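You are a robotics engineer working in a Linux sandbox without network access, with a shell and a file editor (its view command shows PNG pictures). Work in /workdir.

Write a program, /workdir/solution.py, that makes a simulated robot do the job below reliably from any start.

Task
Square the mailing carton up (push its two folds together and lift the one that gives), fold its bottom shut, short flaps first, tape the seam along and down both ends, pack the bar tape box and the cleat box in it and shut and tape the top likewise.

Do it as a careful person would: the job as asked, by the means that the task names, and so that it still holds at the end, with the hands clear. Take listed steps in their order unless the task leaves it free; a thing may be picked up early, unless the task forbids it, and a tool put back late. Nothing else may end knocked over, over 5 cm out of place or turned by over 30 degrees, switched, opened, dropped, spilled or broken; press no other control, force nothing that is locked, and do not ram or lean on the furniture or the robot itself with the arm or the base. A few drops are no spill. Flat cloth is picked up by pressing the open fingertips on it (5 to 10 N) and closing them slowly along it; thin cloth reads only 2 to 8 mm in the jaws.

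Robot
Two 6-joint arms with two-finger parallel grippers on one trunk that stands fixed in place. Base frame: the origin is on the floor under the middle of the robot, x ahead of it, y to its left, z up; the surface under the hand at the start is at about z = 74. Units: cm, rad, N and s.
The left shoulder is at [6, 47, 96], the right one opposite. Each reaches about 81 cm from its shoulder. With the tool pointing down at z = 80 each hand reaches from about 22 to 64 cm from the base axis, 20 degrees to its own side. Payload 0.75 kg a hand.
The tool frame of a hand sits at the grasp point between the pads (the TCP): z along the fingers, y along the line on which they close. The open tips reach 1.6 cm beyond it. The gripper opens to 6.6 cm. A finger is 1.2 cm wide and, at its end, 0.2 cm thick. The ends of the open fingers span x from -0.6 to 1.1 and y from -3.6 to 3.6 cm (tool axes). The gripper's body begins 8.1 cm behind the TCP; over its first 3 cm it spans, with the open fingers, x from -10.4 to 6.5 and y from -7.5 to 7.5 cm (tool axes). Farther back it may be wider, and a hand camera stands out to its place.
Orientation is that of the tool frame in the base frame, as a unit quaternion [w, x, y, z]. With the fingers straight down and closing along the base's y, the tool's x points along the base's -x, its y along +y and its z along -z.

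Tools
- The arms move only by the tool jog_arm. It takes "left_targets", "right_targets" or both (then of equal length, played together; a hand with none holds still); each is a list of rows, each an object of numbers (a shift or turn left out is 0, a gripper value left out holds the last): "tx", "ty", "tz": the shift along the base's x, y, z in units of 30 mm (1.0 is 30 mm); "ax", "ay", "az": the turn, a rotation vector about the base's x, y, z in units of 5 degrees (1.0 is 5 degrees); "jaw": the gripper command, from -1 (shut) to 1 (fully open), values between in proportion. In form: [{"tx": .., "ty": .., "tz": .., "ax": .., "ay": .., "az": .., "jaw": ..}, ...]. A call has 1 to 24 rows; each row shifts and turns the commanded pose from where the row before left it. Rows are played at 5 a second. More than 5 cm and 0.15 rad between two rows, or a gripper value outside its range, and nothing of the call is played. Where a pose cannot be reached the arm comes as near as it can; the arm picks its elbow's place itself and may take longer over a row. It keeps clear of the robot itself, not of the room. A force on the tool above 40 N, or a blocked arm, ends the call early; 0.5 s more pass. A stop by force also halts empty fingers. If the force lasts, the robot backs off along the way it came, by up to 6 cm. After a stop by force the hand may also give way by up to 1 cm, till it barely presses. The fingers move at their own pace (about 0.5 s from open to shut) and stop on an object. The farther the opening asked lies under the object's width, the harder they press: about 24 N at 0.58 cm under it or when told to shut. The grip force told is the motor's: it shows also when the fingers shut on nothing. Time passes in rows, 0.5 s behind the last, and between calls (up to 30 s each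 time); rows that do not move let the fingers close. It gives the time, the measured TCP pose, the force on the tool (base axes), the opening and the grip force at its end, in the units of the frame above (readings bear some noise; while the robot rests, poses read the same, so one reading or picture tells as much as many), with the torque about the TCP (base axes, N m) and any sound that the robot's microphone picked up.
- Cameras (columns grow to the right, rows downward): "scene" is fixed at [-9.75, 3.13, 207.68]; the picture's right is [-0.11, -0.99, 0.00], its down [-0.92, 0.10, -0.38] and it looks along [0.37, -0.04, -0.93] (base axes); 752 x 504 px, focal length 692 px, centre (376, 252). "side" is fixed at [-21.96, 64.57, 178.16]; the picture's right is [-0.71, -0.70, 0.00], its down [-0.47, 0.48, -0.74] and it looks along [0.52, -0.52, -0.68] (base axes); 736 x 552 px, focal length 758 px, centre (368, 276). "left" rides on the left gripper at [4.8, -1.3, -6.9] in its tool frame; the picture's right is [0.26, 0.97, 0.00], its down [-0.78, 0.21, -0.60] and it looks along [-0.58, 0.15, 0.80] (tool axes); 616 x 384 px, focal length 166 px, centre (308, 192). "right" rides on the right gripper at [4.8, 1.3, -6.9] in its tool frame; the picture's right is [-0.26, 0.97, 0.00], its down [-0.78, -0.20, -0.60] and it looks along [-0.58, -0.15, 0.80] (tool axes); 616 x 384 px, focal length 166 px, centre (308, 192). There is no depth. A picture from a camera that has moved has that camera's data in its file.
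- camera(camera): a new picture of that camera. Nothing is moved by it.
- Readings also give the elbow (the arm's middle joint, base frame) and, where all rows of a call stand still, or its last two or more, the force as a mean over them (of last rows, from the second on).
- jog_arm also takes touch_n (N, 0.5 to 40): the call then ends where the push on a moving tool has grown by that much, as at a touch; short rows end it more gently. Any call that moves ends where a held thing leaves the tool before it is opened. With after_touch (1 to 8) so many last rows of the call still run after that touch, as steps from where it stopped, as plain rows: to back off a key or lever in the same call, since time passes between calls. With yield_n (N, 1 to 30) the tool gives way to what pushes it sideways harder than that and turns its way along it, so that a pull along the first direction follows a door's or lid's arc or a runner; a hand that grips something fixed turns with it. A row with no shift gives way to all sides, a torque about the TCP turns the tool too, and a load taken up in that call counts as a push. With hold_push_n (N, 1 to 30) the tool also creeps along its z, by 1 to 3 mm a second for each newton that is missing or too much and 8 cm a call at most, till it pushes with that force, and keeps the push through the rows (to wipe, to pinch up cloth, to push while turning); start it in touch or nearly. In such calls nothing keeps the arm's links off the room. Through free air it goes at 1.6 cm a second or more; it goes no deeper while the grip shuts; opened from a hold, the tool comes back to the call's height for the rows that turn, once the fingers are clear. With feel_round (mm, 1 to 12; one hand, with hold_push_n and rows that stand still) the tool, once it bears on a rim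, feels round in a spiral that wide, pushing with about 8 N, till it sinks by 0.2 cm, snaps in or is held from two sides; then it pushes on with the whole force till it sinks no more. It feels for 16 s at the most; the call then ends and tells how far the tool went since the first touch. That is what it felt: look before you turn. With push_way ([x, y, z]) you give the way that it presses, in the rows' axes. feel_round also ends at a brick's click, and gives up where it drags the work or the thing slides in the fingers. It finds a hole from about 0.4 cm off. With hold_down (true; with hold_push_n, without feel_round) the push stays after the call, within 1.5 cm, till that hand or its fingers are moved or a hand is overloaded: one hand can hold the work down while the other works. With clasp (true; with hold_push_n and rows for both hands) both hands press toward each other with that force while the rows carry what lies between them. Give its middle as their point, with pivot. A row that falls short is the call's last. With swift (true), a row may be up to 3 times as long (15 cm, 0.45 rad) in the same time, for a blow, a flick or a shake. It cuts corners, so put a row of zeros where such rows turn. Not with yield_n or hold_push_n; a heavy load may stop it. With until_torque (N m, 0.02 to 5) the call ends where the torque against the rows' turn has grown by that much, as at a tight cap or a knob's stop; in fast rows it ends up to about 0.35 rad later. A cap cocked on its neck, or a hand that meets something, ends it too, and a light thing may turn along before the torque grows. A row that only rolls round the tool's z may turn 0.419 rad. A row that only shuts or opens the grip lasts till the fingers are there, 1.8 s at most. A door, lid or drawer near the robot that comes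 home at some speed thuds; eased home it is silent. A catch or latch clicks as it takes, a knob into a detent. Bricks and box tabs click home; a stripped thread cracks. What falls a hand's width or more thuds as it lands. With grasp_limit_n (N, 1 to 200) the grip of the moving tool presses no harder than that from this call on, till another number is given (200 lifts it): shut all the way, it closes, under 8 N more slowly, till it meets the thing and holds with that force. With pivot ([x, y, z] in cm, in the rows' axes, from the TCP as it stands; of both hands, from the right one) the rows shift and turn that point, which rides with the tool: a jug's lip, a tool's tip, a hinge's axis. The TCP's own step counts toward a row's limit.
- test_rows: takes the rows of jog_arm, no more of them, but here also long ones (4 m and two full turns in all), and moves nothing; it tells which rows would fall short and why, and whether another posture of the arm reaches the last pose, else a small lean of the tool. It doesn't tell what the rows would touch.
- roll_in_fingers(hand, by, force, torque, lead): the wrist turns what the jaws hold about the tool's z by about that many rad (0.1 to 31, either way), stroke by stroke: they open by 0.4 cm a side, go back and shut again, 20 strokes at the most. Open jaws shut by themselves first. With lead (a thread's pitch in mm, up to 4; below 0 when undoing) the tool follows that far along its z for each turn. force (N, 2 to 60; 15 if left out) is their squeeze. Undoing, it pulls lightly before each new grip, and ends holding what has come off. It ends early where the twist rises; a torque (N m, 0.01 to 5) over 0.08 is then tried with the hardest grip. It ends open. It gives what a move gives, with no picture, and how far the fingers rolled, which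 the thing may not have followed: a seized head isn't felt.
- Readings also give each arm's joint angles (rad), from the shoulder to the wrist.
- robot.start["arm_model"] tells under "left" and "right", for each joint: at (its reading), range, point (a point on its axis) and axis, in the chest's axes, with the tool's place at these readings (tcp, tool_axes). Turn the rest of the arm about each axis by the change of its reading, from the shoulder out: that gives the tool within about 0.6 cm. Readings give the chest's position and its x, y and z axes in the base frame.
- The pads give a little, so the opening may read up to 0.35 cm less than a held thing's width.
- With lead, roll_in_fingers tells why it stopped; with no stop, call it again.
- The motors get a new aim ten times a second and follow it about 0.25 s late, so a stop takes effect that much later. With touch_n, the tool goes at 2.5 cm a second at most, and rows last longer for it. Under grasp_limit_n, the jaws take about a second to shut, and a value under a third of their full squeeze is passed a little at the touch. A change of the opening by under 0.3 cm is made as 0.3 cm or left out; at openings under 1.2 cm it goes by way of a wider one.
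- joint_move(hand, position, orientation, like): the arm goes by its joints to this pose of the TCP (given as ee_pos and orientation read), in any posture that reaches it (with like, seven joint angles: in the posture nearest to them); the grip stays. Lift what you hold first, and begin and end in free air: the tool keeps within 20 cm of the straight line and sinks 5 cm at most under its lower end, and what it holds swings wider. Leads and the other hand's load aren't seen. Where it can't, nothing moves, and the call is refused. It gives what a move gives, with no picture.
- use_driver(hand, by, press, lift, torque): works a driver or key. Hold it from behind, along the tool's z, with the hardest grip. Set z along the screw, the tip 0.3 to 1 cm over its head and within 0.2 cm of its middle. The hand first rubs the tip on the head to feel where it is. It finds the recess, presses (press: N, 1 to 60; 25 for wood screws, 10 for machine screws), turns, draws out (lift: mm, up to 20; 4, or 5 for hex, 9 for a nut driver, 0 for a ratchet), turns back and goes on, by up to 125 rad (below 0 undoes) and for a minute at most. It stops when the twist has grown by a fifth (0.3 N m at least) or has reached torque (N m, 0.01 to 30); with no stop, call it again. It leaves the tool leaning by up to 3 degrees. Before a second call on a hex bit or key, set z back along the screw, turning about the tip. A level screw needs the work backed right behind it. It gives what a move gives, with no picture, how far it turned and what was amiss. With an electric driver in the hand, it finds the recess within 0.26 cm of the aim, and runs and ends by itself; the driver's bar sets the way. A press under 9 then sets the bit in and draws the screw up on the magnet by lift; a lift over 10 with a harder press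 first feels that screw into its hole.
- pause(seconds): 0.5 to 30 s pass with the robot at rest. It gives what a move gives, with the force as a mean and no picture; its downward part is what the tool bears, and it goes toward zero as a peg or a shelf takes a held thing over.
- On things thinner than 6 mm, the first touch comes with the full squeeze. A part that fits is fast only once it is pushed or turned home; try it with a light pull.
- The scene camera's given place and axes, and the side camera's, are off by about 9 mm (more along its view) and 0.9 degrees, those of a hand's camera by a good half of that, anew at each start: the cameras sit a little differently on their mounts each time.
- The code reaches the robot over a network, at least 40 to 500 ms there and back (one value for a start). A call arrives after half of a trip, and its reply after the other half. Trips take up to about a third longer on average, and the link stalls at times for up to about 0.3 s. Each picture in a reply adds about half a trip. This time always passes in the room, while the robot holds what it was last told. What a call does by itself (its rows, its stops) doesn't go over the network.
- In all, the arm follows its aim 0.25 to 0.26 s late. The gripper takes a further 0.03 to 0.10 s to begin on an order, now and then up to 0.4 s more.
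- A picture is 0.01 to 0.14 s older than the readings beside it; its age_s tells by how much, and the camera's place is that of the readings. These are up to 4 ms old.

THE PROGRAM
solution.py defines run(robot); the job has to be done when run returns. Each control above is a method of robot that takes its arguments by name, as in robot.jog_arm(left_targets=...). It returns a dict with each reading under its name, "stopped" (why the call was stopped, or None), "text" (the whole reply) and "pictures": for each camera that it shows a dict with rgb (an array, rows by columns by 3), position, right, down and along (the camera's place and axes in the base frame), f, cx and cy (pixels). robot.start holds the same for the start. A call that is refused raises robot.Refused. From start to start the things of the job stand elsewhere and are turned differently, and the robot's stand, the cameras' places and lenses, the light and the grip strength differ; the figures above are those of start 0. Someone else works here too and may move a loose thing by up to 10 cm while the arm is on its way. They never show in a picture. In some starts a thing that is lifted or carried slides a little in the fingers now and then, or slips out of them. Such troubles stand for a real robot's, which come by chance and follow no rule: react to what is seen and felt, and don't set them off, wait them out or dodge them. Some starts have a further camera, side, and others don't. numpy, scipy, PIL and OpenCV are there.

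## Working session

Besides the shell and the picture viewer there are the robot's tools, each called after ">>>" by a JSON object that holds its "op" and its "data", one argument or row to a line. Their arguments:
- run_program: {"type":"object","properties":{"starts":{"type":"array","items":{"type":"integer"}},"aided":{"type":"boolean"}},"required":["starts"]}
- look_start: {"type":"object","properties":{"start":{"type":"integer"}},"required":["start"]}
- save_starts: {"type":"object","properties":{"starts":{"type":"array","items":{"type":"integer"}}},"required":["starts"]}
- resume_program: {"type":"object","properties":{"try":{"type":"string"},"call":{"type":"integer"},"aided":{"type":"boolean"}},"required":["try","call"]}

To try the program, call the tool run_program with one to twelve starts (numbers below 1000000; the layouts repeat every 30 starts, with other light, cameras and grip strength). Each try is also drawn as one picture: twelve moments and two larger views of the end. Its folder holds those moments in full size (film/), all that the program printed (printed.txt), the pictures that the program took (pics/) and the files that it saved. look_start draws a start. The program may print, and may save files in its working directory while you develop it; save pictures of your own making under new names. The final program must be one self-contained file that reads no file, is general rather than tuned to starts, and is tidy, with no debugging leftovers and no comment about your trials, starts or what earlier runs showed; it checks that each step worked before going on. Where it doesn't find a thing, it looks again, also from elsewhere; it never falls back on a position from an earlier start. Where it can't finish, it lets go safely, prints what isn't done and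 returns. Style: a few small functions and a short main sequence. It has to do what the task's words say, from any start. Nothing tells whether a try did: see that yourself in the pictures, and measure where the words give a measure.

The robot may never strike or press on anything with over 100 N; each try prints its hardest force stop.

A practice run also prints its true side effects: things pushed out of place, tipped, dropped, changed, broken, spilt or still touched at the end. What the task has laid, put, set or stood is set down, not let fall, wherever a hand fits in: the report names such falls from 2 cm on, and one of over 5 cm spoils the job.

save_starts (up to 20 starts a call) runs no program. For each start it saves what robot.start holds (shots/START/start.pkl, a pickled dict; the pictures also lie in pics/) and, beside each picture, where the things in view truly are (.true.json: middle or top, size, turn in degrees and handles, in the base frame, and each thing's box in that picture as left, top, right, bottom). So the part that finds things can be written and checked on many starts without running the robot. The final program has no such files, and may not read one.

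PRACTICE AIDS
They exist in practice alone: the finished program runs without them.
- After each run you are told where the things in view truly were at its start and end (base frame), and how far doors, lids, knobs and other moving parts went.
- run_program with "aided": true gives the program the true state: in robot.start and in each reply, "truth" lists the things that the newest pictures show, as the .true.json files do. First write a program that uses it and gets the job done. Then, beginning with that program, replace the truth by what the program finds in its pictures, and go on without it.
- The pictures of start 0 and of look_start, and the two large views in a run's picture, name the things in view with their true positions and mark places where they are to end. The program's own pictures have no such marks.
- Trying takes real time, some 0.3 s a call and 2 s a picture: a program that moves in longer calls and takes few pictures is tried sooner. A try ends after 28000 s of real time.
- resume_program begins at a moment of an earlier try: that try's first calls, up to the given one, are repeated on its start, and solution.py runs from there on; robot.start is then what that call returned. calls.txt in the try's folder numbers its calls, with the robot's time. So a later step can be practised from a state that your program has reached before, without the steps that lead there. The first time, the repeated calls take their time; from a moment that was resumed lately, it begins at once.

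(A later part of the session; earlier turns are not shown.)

View /workdir/m.png

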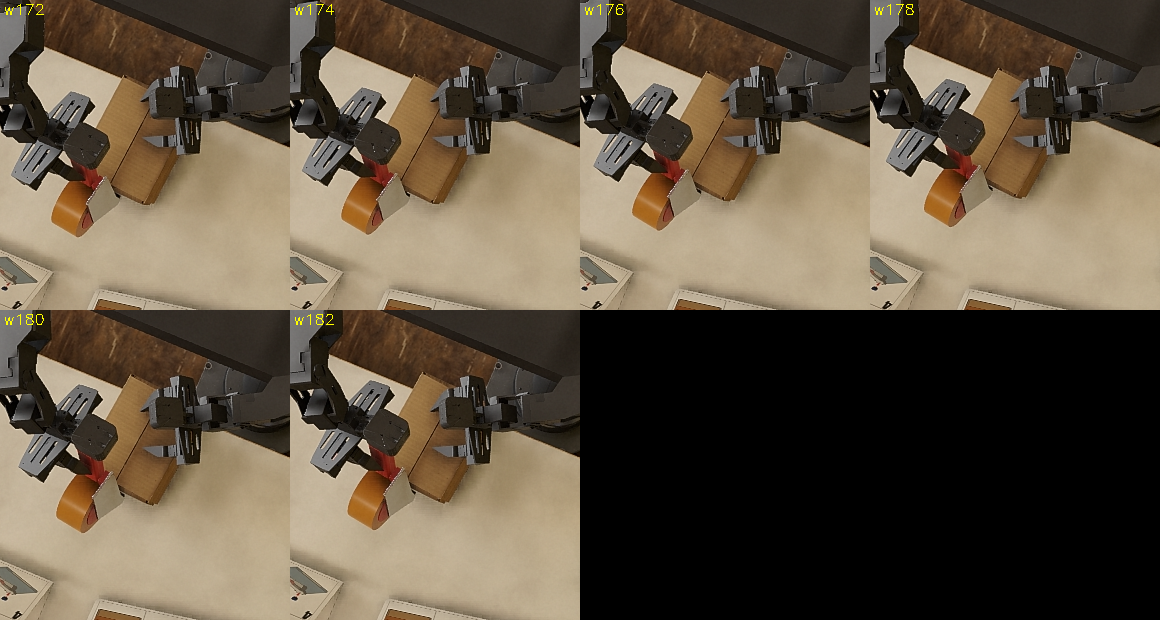

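```bash
cd /workdir && wc -l src/*.py dev/wrap.py && cat src/a_base.py
```

```text
  313 src/a_base.py
    5 src/b_eye.py
  396 src/c_job.py
  115 dev/wrap.py
  829 total
"""Squares a flat mailing carton up, tapes its bottom, packs two boxes and tapes its top.

Units are cm, N and degrees, in the robot's base frame. In a carton's own frame x runs
along the seam, y across it and z up from the table.
"""
from contextlib import suppress
from typing import NamedTuple

import cv2
import numpy as np
from scipy.optimize import minimize
from scipy.spatial.transform import Rotation

TABLE = 74.0
LENGTH, WIDTH, DEPTH, BOARD = 20.0, 14.0, 10.1, 0.35
LONG_FLAP, SHORT_FLAP = 7.0, 6.6
RIM = {"bottom": 17.15, "top": 10.35}       # height of the walls' upper edge with that end up
BOXES = {"bar tape box": (11.0, 5.2, 5.0), "cleat box": (9.5, 4.8, 3.0)}
ROLLER = np.array([14.15, -5.05, 0.0])      # in the gun's frame: x to the nose, z across it
HANDLE = np.array([-5.5, -1.73, 0.0])
GUN_WEIGHT = 4.5
GUN_MIDDLE = 2.9                            # height of that frame while the gun lies
OPEN, SHUT, FINGERTIP = 6.6, 0.0, 1.6
SIDES = {"left": 1, "right": -1}
X, Y, Z = np.eye(3)


class Trouble(Exception):
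    """A step did not go as it should."""


class Slipped(Trouble):
    """Something left the fingers."""


def require(condition, complaint):
    if not condition:
        raise Trouble(complaint)


# ---------------------------------------------------------------- geometry

def vec(*numbers):
    return np.array(numbers, float)


def sin(degrees):
    return np.sin(np.radians(degrees))


def cos(degrees):
    return np.cos(np.radians(degrees))


def wrap(angle, period=360):
    return (angle + period / 2) % period - period / 2


def exp(rotation_vector):
    return Rotation.from_rotvec(rotation_vector).as_matrix()


def log(rotation):
    return Rotation.from_matrix(rotation).as_rotvec()


def turn(axis, degrees):
    return exp(axis * np.radians(degrees))


def pointing(heading, tilt, roll=0):
    """Tool axes whose fingers lean from straight down by tilt towards the heading."""
    return turn(Z, heading) @ turn(Y, -tilt) @ np.diag([-1.0, 1.0, -1.0]) @ turn(Z, roll)


class Spot(NamedTuple):
    """Where a thing stands on the table."""
    x: float
    y: float
    yaw: float

    def at(self, x=0.0, y=0.0, z=0.0):
        return vec(self.x, self.y, TABLE) + self.way(x, y, z)

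    def way(self, x=0.0, y=0.0, z=0.0):
        return turn(Z, self.yaw) @ vec(x, y, z)

    def moved(self, x=0.0, y=0.0):
        return Spot(*self.at(x, y)[:2], self.yaw)

    def towards(self, other, share):
        return Spot(*(vec(*self) + share * (vec(*other) - vec(*self))))

    def near(self, other, distance, angle):
        return np.hypot(self.x - other.x, self.y - other.y) < distance and abs(wrap(self.yaw - other.yaw)) < angle


class Aim(NamedTuple):
    """A tool pose, with the jaws' opening and the force that the hand is to put on the work."""
    p: np.ndarray
    R: np.ndarray
    jaws: float = None
    push: np.ndarray = np.zeros(3)

    def by(self, shift):
        return self._replace(p=self.p + shift)


def tips(point, R, jaws=None, push=np.zeros(3), x=0.0, y=0.0):
    """The aim that brings the fingers' end, or a place x, y on it, to the point."""
    return Aim(point - R @ vec(x, y, FINGERTIP), R, jaws, push)


# ---------------------------------------------------------------- moving

class Arm:
    """One arm's kinematics, and the lead that its soft, sticking joints need."""
    JOINTS = [0, 1, 3, 4, 5, 6]
    STIFFNESS = vec(68, 200, 300, 26, 75, 22) * 100      # N cm / rad
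    STICTION = vec(4.5, 9.5, 6.5, 3, 1.5, 1.5) / 1000     # rad

    def __init__(self, model, chest):
        self.rest, self.limits, points, axes = (np.array(model[key], float)[self.JOINTS]
                                                for key in ("at", "range", "point", "axis"))
        self.points = points + chest
        self.axes = axes / np.linalg.norm(axes, axis=1, keepdims=True)
        self.tool = vec(*model["tcp"]) + chest
        self.load = 0.0
        self.tool_axes = Rotation.from_matrix(np.transpose(model["tool_axes"])).as_matrix()

    def forward(self, q):
        """Tool position, tool axes and Jacobian at the joint angles q."""
        R, shift, points, axes = np.eye(3), np.zeros(3), [], []
        for point, axis, joint in zip(self.points, self.axes, exp(self.axes * (q - self.rest)[:, None])):
            points.append(R @ point + shift)
            axes.append(R @ axis)
            shift, R = shift + R @ (point - joint @ point), R @ joint
        p = R @ self.tool + shift
        return p, R @ self.tool_axes, np.vstack([np.cross(axes, p - points).T, np.transpose(axes)])

    def inverse(self, aim, q):
        """Joint angles for the aim, sought from q on, and how far they leave the tool off it."""
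        weights = vec(1, 1, 1, 20, 20, 20)
        for _ in range(50):
            p, R, J = self.forward(q)
            error, J = weights * np.r_[aim.p - p, log(aim.R @ R.T)], weights[:, None] * J
            if np.linalg.norm(error) < 0.02:
                break
            step = np.linalg.solve(J.T @ J + np.eye(6), J.T @ error)
            q = np.clip(q + step * min(1, 0.3 / np.abs(step).max()), *self.limits.T)
        return q, np.linalg.norm(error)

    def posture(self, aim, q):
        """The joint angles for the aim with the wrist bent the usual way."""
        found = []
        for wrist in [q[3:]] + [(twist, 1.2, roll) for twist in (-1, 1) for roll in (-2, 0, 2)]:
            goal, error = self.inverse(aim, np.r_[q[:3], wrist])
            if error < 0.1 and goal[4] > 0:
                if np.abs(goal - q).max() < 0.7:
                    return goal
                found.append(goal)
        require(found, "a place is out of the arm's reach")
        return min(found, key=lambda g: np.abs(g - q).sum())

    def stretch(self, aim):
        """The distance from the shoulder to the wrist at this aim."""
        return np.linalg.norm(aim.p - 20 * aim.R[:, 2] - self.points[1])

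    def lead(self, aim, q, slip):
        """How far the command has to be ahead of the tool, as a shift and a rotation vector."""
        J = self.forward(q)[2]
        return J @ (self.STICTION * slip + J[:3].T @ (aim.push + self.load * Z) / self.STIFFNESS)

    def reset(self):
        """Takes note that the command has been set to the measured pose."""
        self.aim = self.command = self.pose
        self.slip, self.bias = np.zeros(6), np.zeros(6)

    def anchor(self):
        """Makes the measured pose the aim, so that the next move makes up for what it is off."""
        self.aim = self.aim._replace(p=self.pose.p, R=self.pose.R, jaws=None)
        gap = np.r_[self.command.p - self.aim.p, log(self.command.R @ self.aim.R.T)]
        self.bias = gap - self.lead(self.aim, self.q, self.slip)

    def rows(self, aims):
        """One row of jog_arm for each aim, each with the state that it leaves."""
        q, slip, last = self.inverse(self.aim, self.q)[0], self.slip, self.command
        for aim in aims:
            goal, error = self.inverse(aim, q)
            require(error < 0.6, "a way is out of the arm's reach")
            q, slip = goal, np.clip(slip + (goal - q) / 0.002, -1, 1)
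            lead = self.lead(aim, q, slip) + self.bias
            command = Aim(aim.p + lead[:3], exp(lead[3:]) @ aim.R)
            numbers = np.r_[(command.p - last.p) / 3, np.degrees(log(command.R @ last.R.T)) / 5]
            row = dict(zip(("tx", "ty", "tz", "ax", "ay", "az"), numbers.tolist()))
            if aim.jaws is not None:
                row["jaw"] = float(2 * aim.jaws / OPEN - 1)
            last = command
            yield row, (aim, command, slip)


def between(start, goal, share):
    return Aim(start.p + share * (goal.p - start.p), exp(share * log(goal.R @ start.R.T)) @ start.R,
               goal.jaws, start.push + share * (goal.push - start.push))


def rows_needed(start, goal, step, swing):
    shift = np.linalg.norm(goal.p - start.p) / step + np.linalg.norm(goal.push - start.push) / 3
    return int(max(1, shift + 0.99, np.linalg.norm(log(goal.R @ start.R.T)) / np.radians(swing) + 0.99))


def listed(aims):
    return aims if isinstance(aims, list) else [aims]


class Rig:
    """Both arms, moved along straight lines between aims."""

    def __init__(self, robot):
        self.robot = robot
        chest = vec(*robot.start["chest position"])
        self.arms = {hand: Arm(robot.start["arm_model"][hand], chest) for hand in SIDES}
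        self.left, self.right = self.arms["left"], self.arms["right"]
        self.read(robot.start)
        for arm in self.arms.values():
            arm.reset()

    def read(self, reply):
        for hand, arm in self.arms.items():
            w, x, y, z = reply[hand + "_orientation"]
            arm.pose = Aim(vec(*reply[hand + "_ee_pos"]), Rotation.from_quat([x, y, z, w]).as_matrix())
            arm.q = vec(*reply[hand + "_joint angles"])[Arm.JOINTS]
            arm.torque = vec(*reply[hand + "_wrist_torque"])
            arm.opening = reply[hand + "_grip_width"]

    def wait(self, seconds):
        self.read(self.robot.pause(seconds=seconds))

    def move(self, step=3.0, swing=6.0, rest=0, limit=None, **ways):
        """Takes the named hands through their aims together, by at most step and swing a row."""
        ways = {hand: [self.arms[hand].aim] + listed(aims) for hand, aims in ways.items()}
        paths = {hand: [] for hand in ways}
        for i in range(1, max(map(len, ways.values()))):
            legs = {hand: (way + way[-1:] * i)[i - 1:i + 1] for hand, way in ways.items()}
            count = max(rows_needed(*leg, step, swing) for leg in legs.values())
            for hand, leg in legs.items():
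                paths[hand] += [between(*leg, (k + 1) / count) for k in range(count)]
        plans = {hand: list(self.arms[hand].rows(path + path[-1:] * rest)) for hand, path in paths.items()}
        options = {} if limit is None else {"grasp_limit_n": limit}
        while all(plans.values()):
            self.play({hand: plan[:24] for hand, plan in plans.items()}, options)
            plans = {hand: plan[24:] for hand, plan in plans.items()}

    def play(self, plans, options):
        targets = {hand + "_targets": [row for row, _ in plan] for hand, plan in plans.items()}
        try:
            reply = self.robot.jog_arm(**targets, **options)
        except self.robot.Refused as refusal:
            raise Trouble(f"a move was refused: {refusal}")
        self.read(reply)
        for hand, plan in plans.items():
            arm = self.arms[hand]
            arm.aim, arm.command, arm.slip = plan[-1][1]
        if reply["stopped"]:
            for arm in self.arms.values():
                arm.reset()
            raise (Slipped if "left the tool" in reply["stopped"] else Trouble)(reply["stopped"])

    def fly(self, step=3.5, swing=6.5, **ways):
        """A move through free air, in which the wrists turn the way round that their joints allow."""
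        paths = {hand: [] for hand in ways}
        for hand, aims in ways.items():
            arm = self.arms[hand]
            last, q = arm.aim, arm.q
            for aim in listed(aims):
                goal = arm.posture(aim, q)
                for share in (0.25, 0.5, 0.75):
                    point = between(last, aim, share)
                    if np.abs(goal - q).max() > 0.7:
                        point = point._replace(R=arm.forward(q + share * (goal - q))[1])
                    paths[hand].append(point)
                paths[hand].append(aim)
                last, q = aim, goal
        self.move(step, swing, **paths)
        for hand in ways:
            self.arms[hand].anchor()

    def shift(self, hand, by, step=2.0):
        self.move(step, **{hand: self.arms[hand].aim.by(by)._replace(jaws=None, push=np.zeros(3))})

    def touch(self, hand, way, reach):
        """Feels forward in short steps till the tool lags behind its aim, and tells where it then is."""
        arm = self.arms[hand]
        self.shift(hand, 0.4 * way)
        arm.anchor()
        for _ in range(int(reach / 0.3)):
            self.shift(hand, 0.3 * way)
            if (arm.aim.p - arm.pose.p) @ way > 0.45:
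                return arm.pose.p
        raise Trouble("the hand finds nothing where it feels")

    def grip(self, hand, jaws, limit=200):
        self.move(rest=4, limit=limit, **{hand: self.arms[hand].aim._replace(jaws=jaws)})
        return self.arms[hand].opening

    def stand_back(self, hands=tuple(SIDES)):
        """Takes the hands up and aside, out of the scene camera's view of the work."""
        ways = {}
        for hand in hands:
            aim, side = self.arms[hand].aim, SIDES[hand]
            ways[hand] = [Aim(aim.p + vec(0, 3 * side, np.clip(102 - aim.p[2], 0, 14)), aim.R),
                          Aim(vec(30, 40 * side, 103), pointing(-25 * side, 10))]
        self.fly(**ways)
```

```bash
cd /workdir && cat src/c_job.py
```

```text
# ---------------------------------------------------------------- the job

def both(aims):
    """Ways for the two hands from a function of the hand's side, +1 or -1."""
    return {hand: aims(side) for hand, side in SIDES.items()}


def gun_raised(gun, angle):
    """The right hand's aim on the gun's handle, raised by the angle while the nose stays on the table."""
    point = gun.at(*HANDLE[:2], GUN_MIDDLE + 1.1) + gun.way(20 * (1 - cos(angle)), 0, 20 * sin(angle))
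    return Aim(point, pointing(gun.yaw + 180, -0.45 * angle))


class Job:
    def __init__(self, robot):
        self.rig = Rig(robot)
        self.eye = Eye(robot)
        self.boxes = {}
        self.carton = self.gun = self.gun_home = self.front = None

    # ---- getting ready

    def survey(self):
        self.rig.fly(**both(lambda side: Aim(vec(12, 20 * side, 104), pointing(-78 * side, 0), OPEN)))
        self.front, self.carton, self.gun, self.boxes = self.eye.survey()
        self.gun_home = self.gun
        self.flat_place = Spot(max(44.5, self.front + 18.5), -9, -90)
        self.short_place = Spot(40, -6, 90)
        self.long_place = Spot(40, -20, 180)

    def box_grasp(self, name, least_tilt):
        """The most upright grasp across the box that the left arm reaches with ease."""
        box = self.boxes[name]
        heading = wrap(box.yaw + 45, 180) - 45
        for tilt in range(least_tilt, 55, 5):
            grasp = tips(box.at(z=BOXES[name][2] - 1.6), pointing(heading, tilt))
            if self.rig.left.stretch(grasp) < 57:
                break
        return grasp

    def take_box(self, name, least_tilt=0):
        """Lifts a box with the left hand; gives the hand's aim for it as a function of where it is to be."""
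        rig = self.rig
        for hover in (11, 5):
            grasp = self.box_grasp(name, least_tilt)
            rig.fly(left=grasp.by(hover * (Z - grasp.R[:, 2]) / 2)._replace(jaws=OPEN))
            self.boxes[name] = self.eye.box(name, self.boxes[name])
        rig.move(1.5, left=self.box_grasp(name, least_tilt))
        opening = rig.grip("left", SHUT, limit=12)
        require(abs(opening - BOXES[name][1]) < 0.7, f"the {name} is not in the hand")
        box, grasp = self.boxes[name], rig.left.pose
        box = box._replace(yaw=wrap(box.yaw + 45, 180) - 45)
        offset = (turn(Z, -box.yaw) @ (grasp.p - box.at())) * (1, 0, 1)
        rig.shift("left", 8 * Z - 3 * grasp.R[:, 2] * (1, 1, 0))
        return lambda spot, z: Aim(spot.at(*offset) + z * Z, turn(Z, spot.yaw - box.yaw) @ grasp.R)

    def park_box(self, name, place):
        rig = self.rig
        holding = self.take_box(name)
        rig.fly(left=holding(place, 7))
        rig.move(1.5, left=holding(place, 0))
        rig.grip("left", OPEN)
        rig.shift("left", 9 * Z)
        self.boxes[name] = self.eye.box(name, place)

    def clear_table(self):
        self.rig.stand_back()
        for name, place in (("cleat box", Spot(35.5, 27, -90)), ("bar tape box", Spot(52, 27, -90))):
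            self.park_box(name, place)
        self.rig.stand_back(["left"])

    # ---- squaring the carton up

    def slide_flat(self, goal):
        """Shifts the flat carton under the right hand's fingertips."""
        R = pointing(45, 0)
        start, end = (tips(Spot(spot.x, spot.y, self.carton.yaw).at(6, 0, 1.0), R, OPEN)
                      for spot in (self.carton, goal))
        self.rig.fly(right=start.by(5 * Z))
        self.rig.move(1.2, right=[start, start._replace(push=-7 * Z), end._replace(push=-7 * Z), end.by(4 * Z)])
        self.rig.stand_back(["right"])

    def turn_flat(self, goal):
        """Turns the flat carton under a fingertip of each hand."""
        angle = np.clip(goal.yaw - self.carton.yaw, -42, 42)

        def aim(side, share, lift=0.0, push=0):
            heading = 90 + angle * (share - 0.5)
            middle = self.carton.towards(goal, share).at(z=1.0 + lift)
            R = turn(Z, angle * (share - 0.5)) @ pointing(-90 * side, 5)
            return tips(middle + 10 * side * vec(cos(heading), sin(heading), 0), R, SHUT, -push * Z)

        self.rig.fly(**both(lambda side: aim(side, 0, 5)))
        self.rig.move(1.0, **both(lambda side: [aim(side, 0)] + [aim(side, s, push=6) for s in (0, 0.33, 0.67, 1)]
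                                  + [aim(side, 1, 4)]))
        self.rig.stand_back()

    def lay_flat_straight(self):
        turning_place = Spot(39, -4, -90)
        for _ in range(8):
            self.carton = self.eye.flat(self.carton)
            if abs(self.carton.yaw + 90) > 7:
                if self.carton.near(turning_place, 3, 180):
                    self.turn_flat(turning_place)
                else:
                    self.slide_flat(turning_place)
            elif not self.carton.near(self.flat_place, 1.5, 180):
                self.slide_flat(self.flat_place)
            else:
                return
        raise Trouble("the flat carton does not come to its place")

    def loosen(self, front):
        """Holds the lower layer down by its longer flap and lifts the right fold off its dead point."""
        rig = self.rig
        pin_axes, wedge_axes = pointing(front.yaw + 90, 48, 90), pointing(front.yaw + 180, 50, 90)

        def pin(y, z):
            return tips(front.at(0, y, z), pin_axes, OPEN, y=-3.5 * np.sign(pin_axes[2, 1]))

        def wedge(x, z):
            return tips(front.at(x, -10.8, z), wedge_axes, OPEN, y=-3.5 * np.sign(wedge_axes[2, 1]))

        rig.fly(left=[pin(-12, 14), pin(-13.6, 3.5)], right=[wedge(26, 14), wedge(26, 3.5)])
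        rig.move(1.0, left=pin(-13.6, 1.8), right=wedge(26, 1.8))
        table = rig.touch("left", -Z, 3.5)[2]
        wedge_height = (rig.touch("right", -Z, 3.5) - wedge(26, 0).p)[2]
        rig.fly(0.8, left=pin(-13.6, 2))
        for y in (-13.4, -13.2, -13, -12.7, -12.4, -12, -11.6, -11.2):
            aim = pin(y, 0)
            aim.p[2] = rig.left.aim.p[2] + 0.7 * (table + 0.65 - rig.left.pose.p[2])
            rig.move(0.4, left=aim)
        rig.shift("left", front.way(0, 0.3, -1.3), 0.4)
        require(0.12 < rig.left.pose.p[2] - table < 0.7, "the finger is not on the lower flap")
        rig.move(0.7, right=[wedge(x, z + wedge_height) for x, z in ((26, 0), (22.6, 0), (22.1, 1.2), (21.1, 5.2))])
        rig.wait(2)
        rig.move(1.0, right=[wedge(22.3, 1.5), wedge(26, 1.5)])
        rig.fly(left=[rig.left.aim.by(front.way(0, -2, 2)), pin(-12, 14).by(front.way(-5))], right=wedge(27, 10))

    def push_folds(self, front):
        """Pushes the right fold towards the left one and up, and on past square, as the corners spring back."""
        rig = self.rig

        def stop(z, tilt=42, push=0):
            return tips(front.at(-11.5, 0, z), pointing(front.yaw, tilt), OPEN, front.way(push), x=0.6)

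        def fold(angle, push=0, out=0.0, up=0.0):
            z = BOARD + WIDTH * sin(angle)
            R = turn(front.way(1), np.interp(angle, (30, 60), (0, 22))) @ pointing(front.yaw + 180, 22, 90)
            point = front.at(LENGTH / 2 - 1 + WIDTH * cos(angle) + out, 0, z + up) + R[:, 2] * min(2.7, z - 0.2)
            return tips(point, R, OPEN, front.way(-push), y=-3.3 * np.sign(R[2, 1]))

        rig.fly(left=stop(4), right=fold(5, out=4.5, up=4))
        rig.move(1.0, left=stop(-0.5), right=fold(5, out=4.5))
        rig.move(0.8, right=[fold(5), fold(8, 8), fold(15, 8), fold(30, 6), fold(45, 4), fold(58, 4, up=0.4)])
        rig.move(0.8, left=[stop(2, 52, 2), stop(3.2, 58, 2), stop(3.2, 58, 2)],
                 right=[fold(70, 4, up=0.4), fold(82, 4), fold(94, 3, up=-1.0)])
        require((rig.right.pose.p - rig.right.aim.p) @ front.way(1) < 1.3, "the folds do not give")
        rig.shift("left", front.way(-12, 0, 7), 3)
        rig.move(0.8, right=[fold(angle, 2, up=-1) for angle in (105, 117, 128, 137)])
        rig.wait(2)
        rig.move(1.2, right=[fold(125), fold(108, up=0.5), fold(90, up=1), fold(72, out=2, up=5)])

    def square_up(self):
        front = self.carton.moved(-WIDTH / 2)
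        self.rig.stand_back()
        self.carton, angle = self.eye.lying(front)
        require(abs(angle - 90) < 15, "the carton is not square")

    def stand_up(self):
        """Takes the lying carton by a bottom flap and stands it on its top flaps."""
        rig, lying = self.rig, self.carton
        R, point = pointing(24, 90, -90), lying.at(3, -10.7, WIDTH + 0.4)
        rig.fly(right=[Aim(vec(28, -22, 100), pointing(24, 55, -90), OPEN), Aim(point - 5 * R[:, 2], R)])
        rig.move(1.5, right=Aim(point, R))
        require(rig.grip("right", SHUT) > 0.1, "the flap is not in the hand")
        goal = self.short_place._replace(y=-7.5, yaw=-90)
        edge, middle = lying.at(0, DEPTH / 2 + LONG_FLAP), lying.at(z=WIDTH / 2 + 0.2)
        path = []
        for angle in range(10, 91, 10):
            late = max(0, angle - 40) / 50
            tip = turn(lying.way(-1), angle)
            spin = turn(Z, late * (goal.yaw - lying.yaw)) @ tip
            centre = lying.towards(goal, angle / 90).at(z=(tip @ (middle - edge))[2] + 2 * late)
            path.append(Aim(centre + spin @ (point - middle), spin @ R))
        rig.move(2.0, right=path)
        rig.shift("right", -2 * Z, 0.7)
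        rig.grip("right", 3.3)
        rig.shift("right", 4.5 * Z - 3 * Y)
        rig.stand_back(["right"])
        self.carton = self.eye.standing(goal._replace(yaw=90), "bottom")

    # ---- shutting an end

    def swing(self, end, goal):
        """Carries the carton to a place by one of its upright long flaps."""
        rig = self.rig
        for _ in range(3):
            if self.carton.near(goal, 2.5, 7):
                return

            def aim(spot, lift):
                return Aim(spot.at(-4, WIDTH / 2, RIM[end] + 5.5 + lift), pointing(spot.yaw, 10, 180))

            rig.fly(right=aim(self.carton, 5)._replace(jaws=4.5))
            rig.move(1.5, right=aim(self.carton, 0))
            require(rig.grip("right", SHUT) > 0.1, "the flap is not in the hand")
            rig.move(1.5, right=[aim(self.carton.towards(goal, share), 1.5) for share in np.linspace(0, 1, 7)])
            rig.move(0.7, right=aim(goal, 0))
            rig.grip("right", 3.3)
            rig.shift("right", 5 * Z)
            rig.stand_back(["right"])
            self.carton = self.eye.standing(goal, end)
        raise Trouble("the carton does not come to its place")

    def fold_short_flaps(self, end):
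        """Folds both short flaps in at once and pinches them far past level, so that they stay level."""
        self.swing(end, self.short_place)
        rig, carton = self.rig, self.carton

        def way(*points, jaws=OPEN):
            def aims(side):
                R = turn(carton.way(0, 1), 8 * side) @ pointing(carton.yaw - 90, 15)
                return [tips(carton.at(side * (LENGTH / 2 - inward), -2.5, RIM[end] + z), R, jaws)
                        for inward, z in points]
            return both(aims)

        rig.fly(**way((-6, 10)))
        rig.move(1.0, **way((-6, 4.8), (-1.5, 4.6), (0.8, 3), (1, 0), (1, -3.4)))
        with suppress(Slipped):
            rig.move(rest=3, limit=200, **way((0.5, -3.4), jaws=1.7))
        rig.wait(3)
        rig.move(rest=2, **way((1, -3.4)))
        rig.move(2.0, **way((1, 3), (0, 10)))
        rig.stand_back()
        self.carton = self.eye.standing(carton, end)

    def holding(self, end, x, y, z, push=0):
        """The left hand's aim with its nearer fingertip over the carton."""
        R = pointing(-64, 52)
        return tips(self.carton.at(-x, -y, RIM[end] + 0.25 + z), R, OPEN, -push * Z, y=-3.3 * np.sign(R[0, 1]))

    def fold_long_flaps(self, end):
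        """Folds both long flaps in at once and leaves a left finger on them, across the seam."""
        self.swing(end, self.long_place)
        rig, carton = self.rig, self.carton

        def right(x, y, z):
            return tips(carton.at(-x, y, RIM[end] + 0.25 + z), pointing(carton.yaw - 100, 40), SHUT)

        arc = [(WIDTH / 2 - 5.3 * sin(a) - 0.3 * cos(a), 5.3 * cos(a) - 0.3 * sin(a)) for a in (20, 40, 60)]
        arc.append((2.5, 0.3))
        rig.fly(left=[self.holding(end, -4, 15, 12), self.holding(end, -4, 10, 5.3)],
                right=[right(-4, 11, 12), right(-4, 10, 5.3)])
        rig.move(1.0, left=[self.holding(end, -4, *p) for p in arc], right=[right(-4, *p) for p in arc])
        rig.move(1.0, right=right(-1, 3.5, -1))
        rig.move(1.0, left=[self.holding(end, -5, 1, 0.5), self.holding(end, -5.5, -1.7, 0.3),
                            self.holding(end, -5.5, -1.7, 0, push=13)])
        rig.move(right=[right(-1, 5, 3), right(-2, 12, 12)])
        rig.stand_back(["right"])
        self.carton = self.eye.shut(carton, end)

    # ---- the tape gun

    def take_gun(self):
        """Lifts the gun by its handle, so that it hangs nose down with the handle's end against the hand."""
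        rig = self.rig
        for hover in (12, 5):
            rig.fly(right=gun_raised(self.gun, 0).by(hover * Z)._replace(jaws=OPEN))
            self.gun = self.eye.gun(self.gun)
        rig.move(1.2, right=gun_raised(self.gun, 0))
        require(1.7 < rig.grip("right", SHUT, limit=11) < 2.8, "the gun is not in the hand")
        rig.right.load = GUN_WEIGHT
        raised = gun_raised(self.gun, 45).by(2 * Z)
        seated = raised._replace(R=pointing(self.gun.yaw + 180, -30))
        rig.move(1.5, 4, rest=2, right=[gun_raised(self.gun, angle) for angle in (15, 30, 45)] + [raised, seated])
        rig.grip("right", SHUT)
        rig.shift("right", 8 * Z)

    def put_gun_back(self):
        rig, home = self.rig, self.gun_home
        rig.fly(2, 4.5, right=gun_raised(home, 45).by(6 * Z))
        rig.move(1.5, 4, right=gun_raised(home, 35))
        rig.right.load = 0.0
        rig.move(1.5, 4, rest=2, limit=11, right=[gun_raised(home, 18), gun_raised(home, 0).by(-0.3 * Z)])
        rig.grip("right", OPEN)
        rig.shift("right", 10 * Z)
        self.gun = self.eye.gun(home)

    def rolling(self, end, x, z, pitch, push=0):
        """The right hand's aim with the roller x beyond the carton's middle and z above its lid."""
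        along, across = self.carton.way(-1), self.carton.way(0, -1)
        gun = turn(along, GUN_LEAN) @ np.column_stack([cos(pitch) * Z + sin(pitch) * along,
                                                       sin(pitch) * Z - cos(pitch) * along, -across])
        roller, axes = self.held_gun
        R = gun @ axes.T
        return Aim(self.carton.at(-x, 0, RIM[end] + 0.25 + z) - R @ roller, R, push=-push * Z)

    def meet_wall(self, end, x, z, pitch):
        """Moves the roller in from x till the wrist feels it press on the end wall; tells the x aimed at."""
        rig = self.rig
        rig.move(1.0, 3.0, rest=2, right=self.rolling(end, x, z, pitch))
        free = rig.right.torque
        for x in x - np.sign(x) * np.arange(2.0, 10.0, 0.7):
            rig.move(0.7, rest=1, right=self.rolling(end, x, z, pitch))
            if abs((rig.right.torque - free) @ self.carton.way(0, 1)) > 0.045 * (rig.right.pose.p[2] - TABLE - RIM[end] - z) + 0.1:
                return x
        raise Trouble("the roller does not meet the end wall")

    def roll_lid(self, end, stops):
        """Rolls along the seam, and keeps the pressure by following the lid's height as it is felt."""
        rig, z = self.rig, 1.2
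        for x in stops:
            rig.move(1.0, 3.0, rest=1, right=self.rolling(end, x, z, 163, push=12))
            if x > -7:
                z += np.clip(rig.right.pose.p[2] - rig.right.aim.p[2], -1, 1)
        return z - 1.2

    def tape(self, end):
        rig = self.rig

        def roll(*points):
            rig.move(1.0, 3.0, rest=2, right=[self.rolling(end, *point) for point in points])

        self.held_gun = self.eye.held_gun(rig.right.pose)
        rig.fly(2, 4.5, right=[self.rolling(end, 15, -3, 168).by(-18 * Y), self.rolling(end, 15, -3, 168)])
        self.held_gun = self.eye.held_gun(rig.right.pose)
        x = self.meet_wall(end, 14.5, -5.5, 168)
        roll((x, -1, 168))
        roll((x + 1.5, 2.4, 168), (8.3, 2.4, 165))
        self.roll_lid(end, (8, 5.5, 2.5))
        rig.move(1.5, left=[self.holding(end, -5.5, -1.7, 2), self.holding(end, -1, 5, 2),
                            self.holding(end, -1, 5, 0, push=17)])
        self.carton = self.eye.shut(self.carton, end)
        lid = self.roll_lid(end, (0, -3, -6, -14))
        roll((-14.5, lid, 145), (-14.5, lid - 1.2, 122))
        x = self.meet_wall(end, -14.5, lid - 1.2, 122)
        roll((x, lid - 4.5, 122))
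        roll((-10, lid - 6, 140), (-12, lid - 6, 155))
        roll((-18, -3, 155), (-18, 5, 160))

    def finish_tape(self, end):
        self.put_gun_back()
        self.rig.stand_back()
        self.carton = self.eye.shut(self.carton, end)

    def shut(self, end):
        self.fold_long_flaps(end)
        self.tape(end)

    # ---- turning over and packing

    def turn_over(self):
        """Clasps the carton between the hands' fingertips and rolls it over."""
        rig, start = self.rig, self.carton._replace(yaw=wrap(self.carton.yaw, 180))
        goal, middle = Spot(40, -8, 0), (RIM["bottom"] + 0.25) / 2

        def way(*points):
            def aim(side, share, lift, gap, push=0):
                spot = start.towards(goal, share)
                R = turn(Z, spot.yaw) @ turn(X, 3 * side) @ turn(Y, 270 - 180 * share) @ pointing(-90 * side, 90)
                point = spot.at(0, side * (WIDTH / 2 + 0.2 + gap), middle + lift)
                return tips(point, R, 2.0, spot.way(0, -side * push))
            return both(lambda side: [aim(side, *point) for point in points])

        rig.fly(**way((0, 14, 8), (0, 3, 3)))
        rig.move(0.8, **way((0, 0.4, 1.5), (0, 0.4, 0), (0, 0.4, 0, 7)))
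        rig.move(1.5, **way(*[(share, 6, 0, 7) for share in np.linspace(0, 1, 13)]))
        rig.move(0.8, **way((1, 0.2, 0, 7), (1, 0.2, 0), (1, 1, 3)))
        rig.move(**way((1, 14, 8)))
        rig.stand_back()
        self.carton = self.eye.standing(goal._replace(yaw=180), "top")

    def pack_box(self, name, floor):
        """Sets a box down across the carton's middle, where the short flaps clear it."""
        rig, height = self.rig, BOXES[name][2]
        held = self.take_box(name)

    def pack(self):
        self.swing("top", self.short_place)


GUN_LEAN = 3


def steps(job):
    return [("survey", job.survey), ("clear", job.clear_table), ("lay", job.lay_flat_straight), 
            ("loosen", lambda: job.loosen(job.carton.moved(-7))), ("push", lambda: job.push_folds(job.carton.moved(-7))),
            ("bend", job.square_up), ("stand", job.stand_up),
            ("short1", lambda: job.fold_short_flaps("bottom")), ("long1", lambda: job.fold_long_flaps("bottom")),
            ("gun1", job.take_gun), ("tape1", lambda: job.tape("bottom")), ("back1", lambda: job.finish_tape("bottom")),
            ("over", job.turn_over), ("pack", job.pack),
            ("short2", lambda: job.fold_short_flaps("top")), ("long2", lambda: job.fold_long_flaps("top")),
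            ("gun2", job.take_gun), ("tape2", lambda: job.tape("top")), ("back2", lambda: job.finish_tape("top"))]
```

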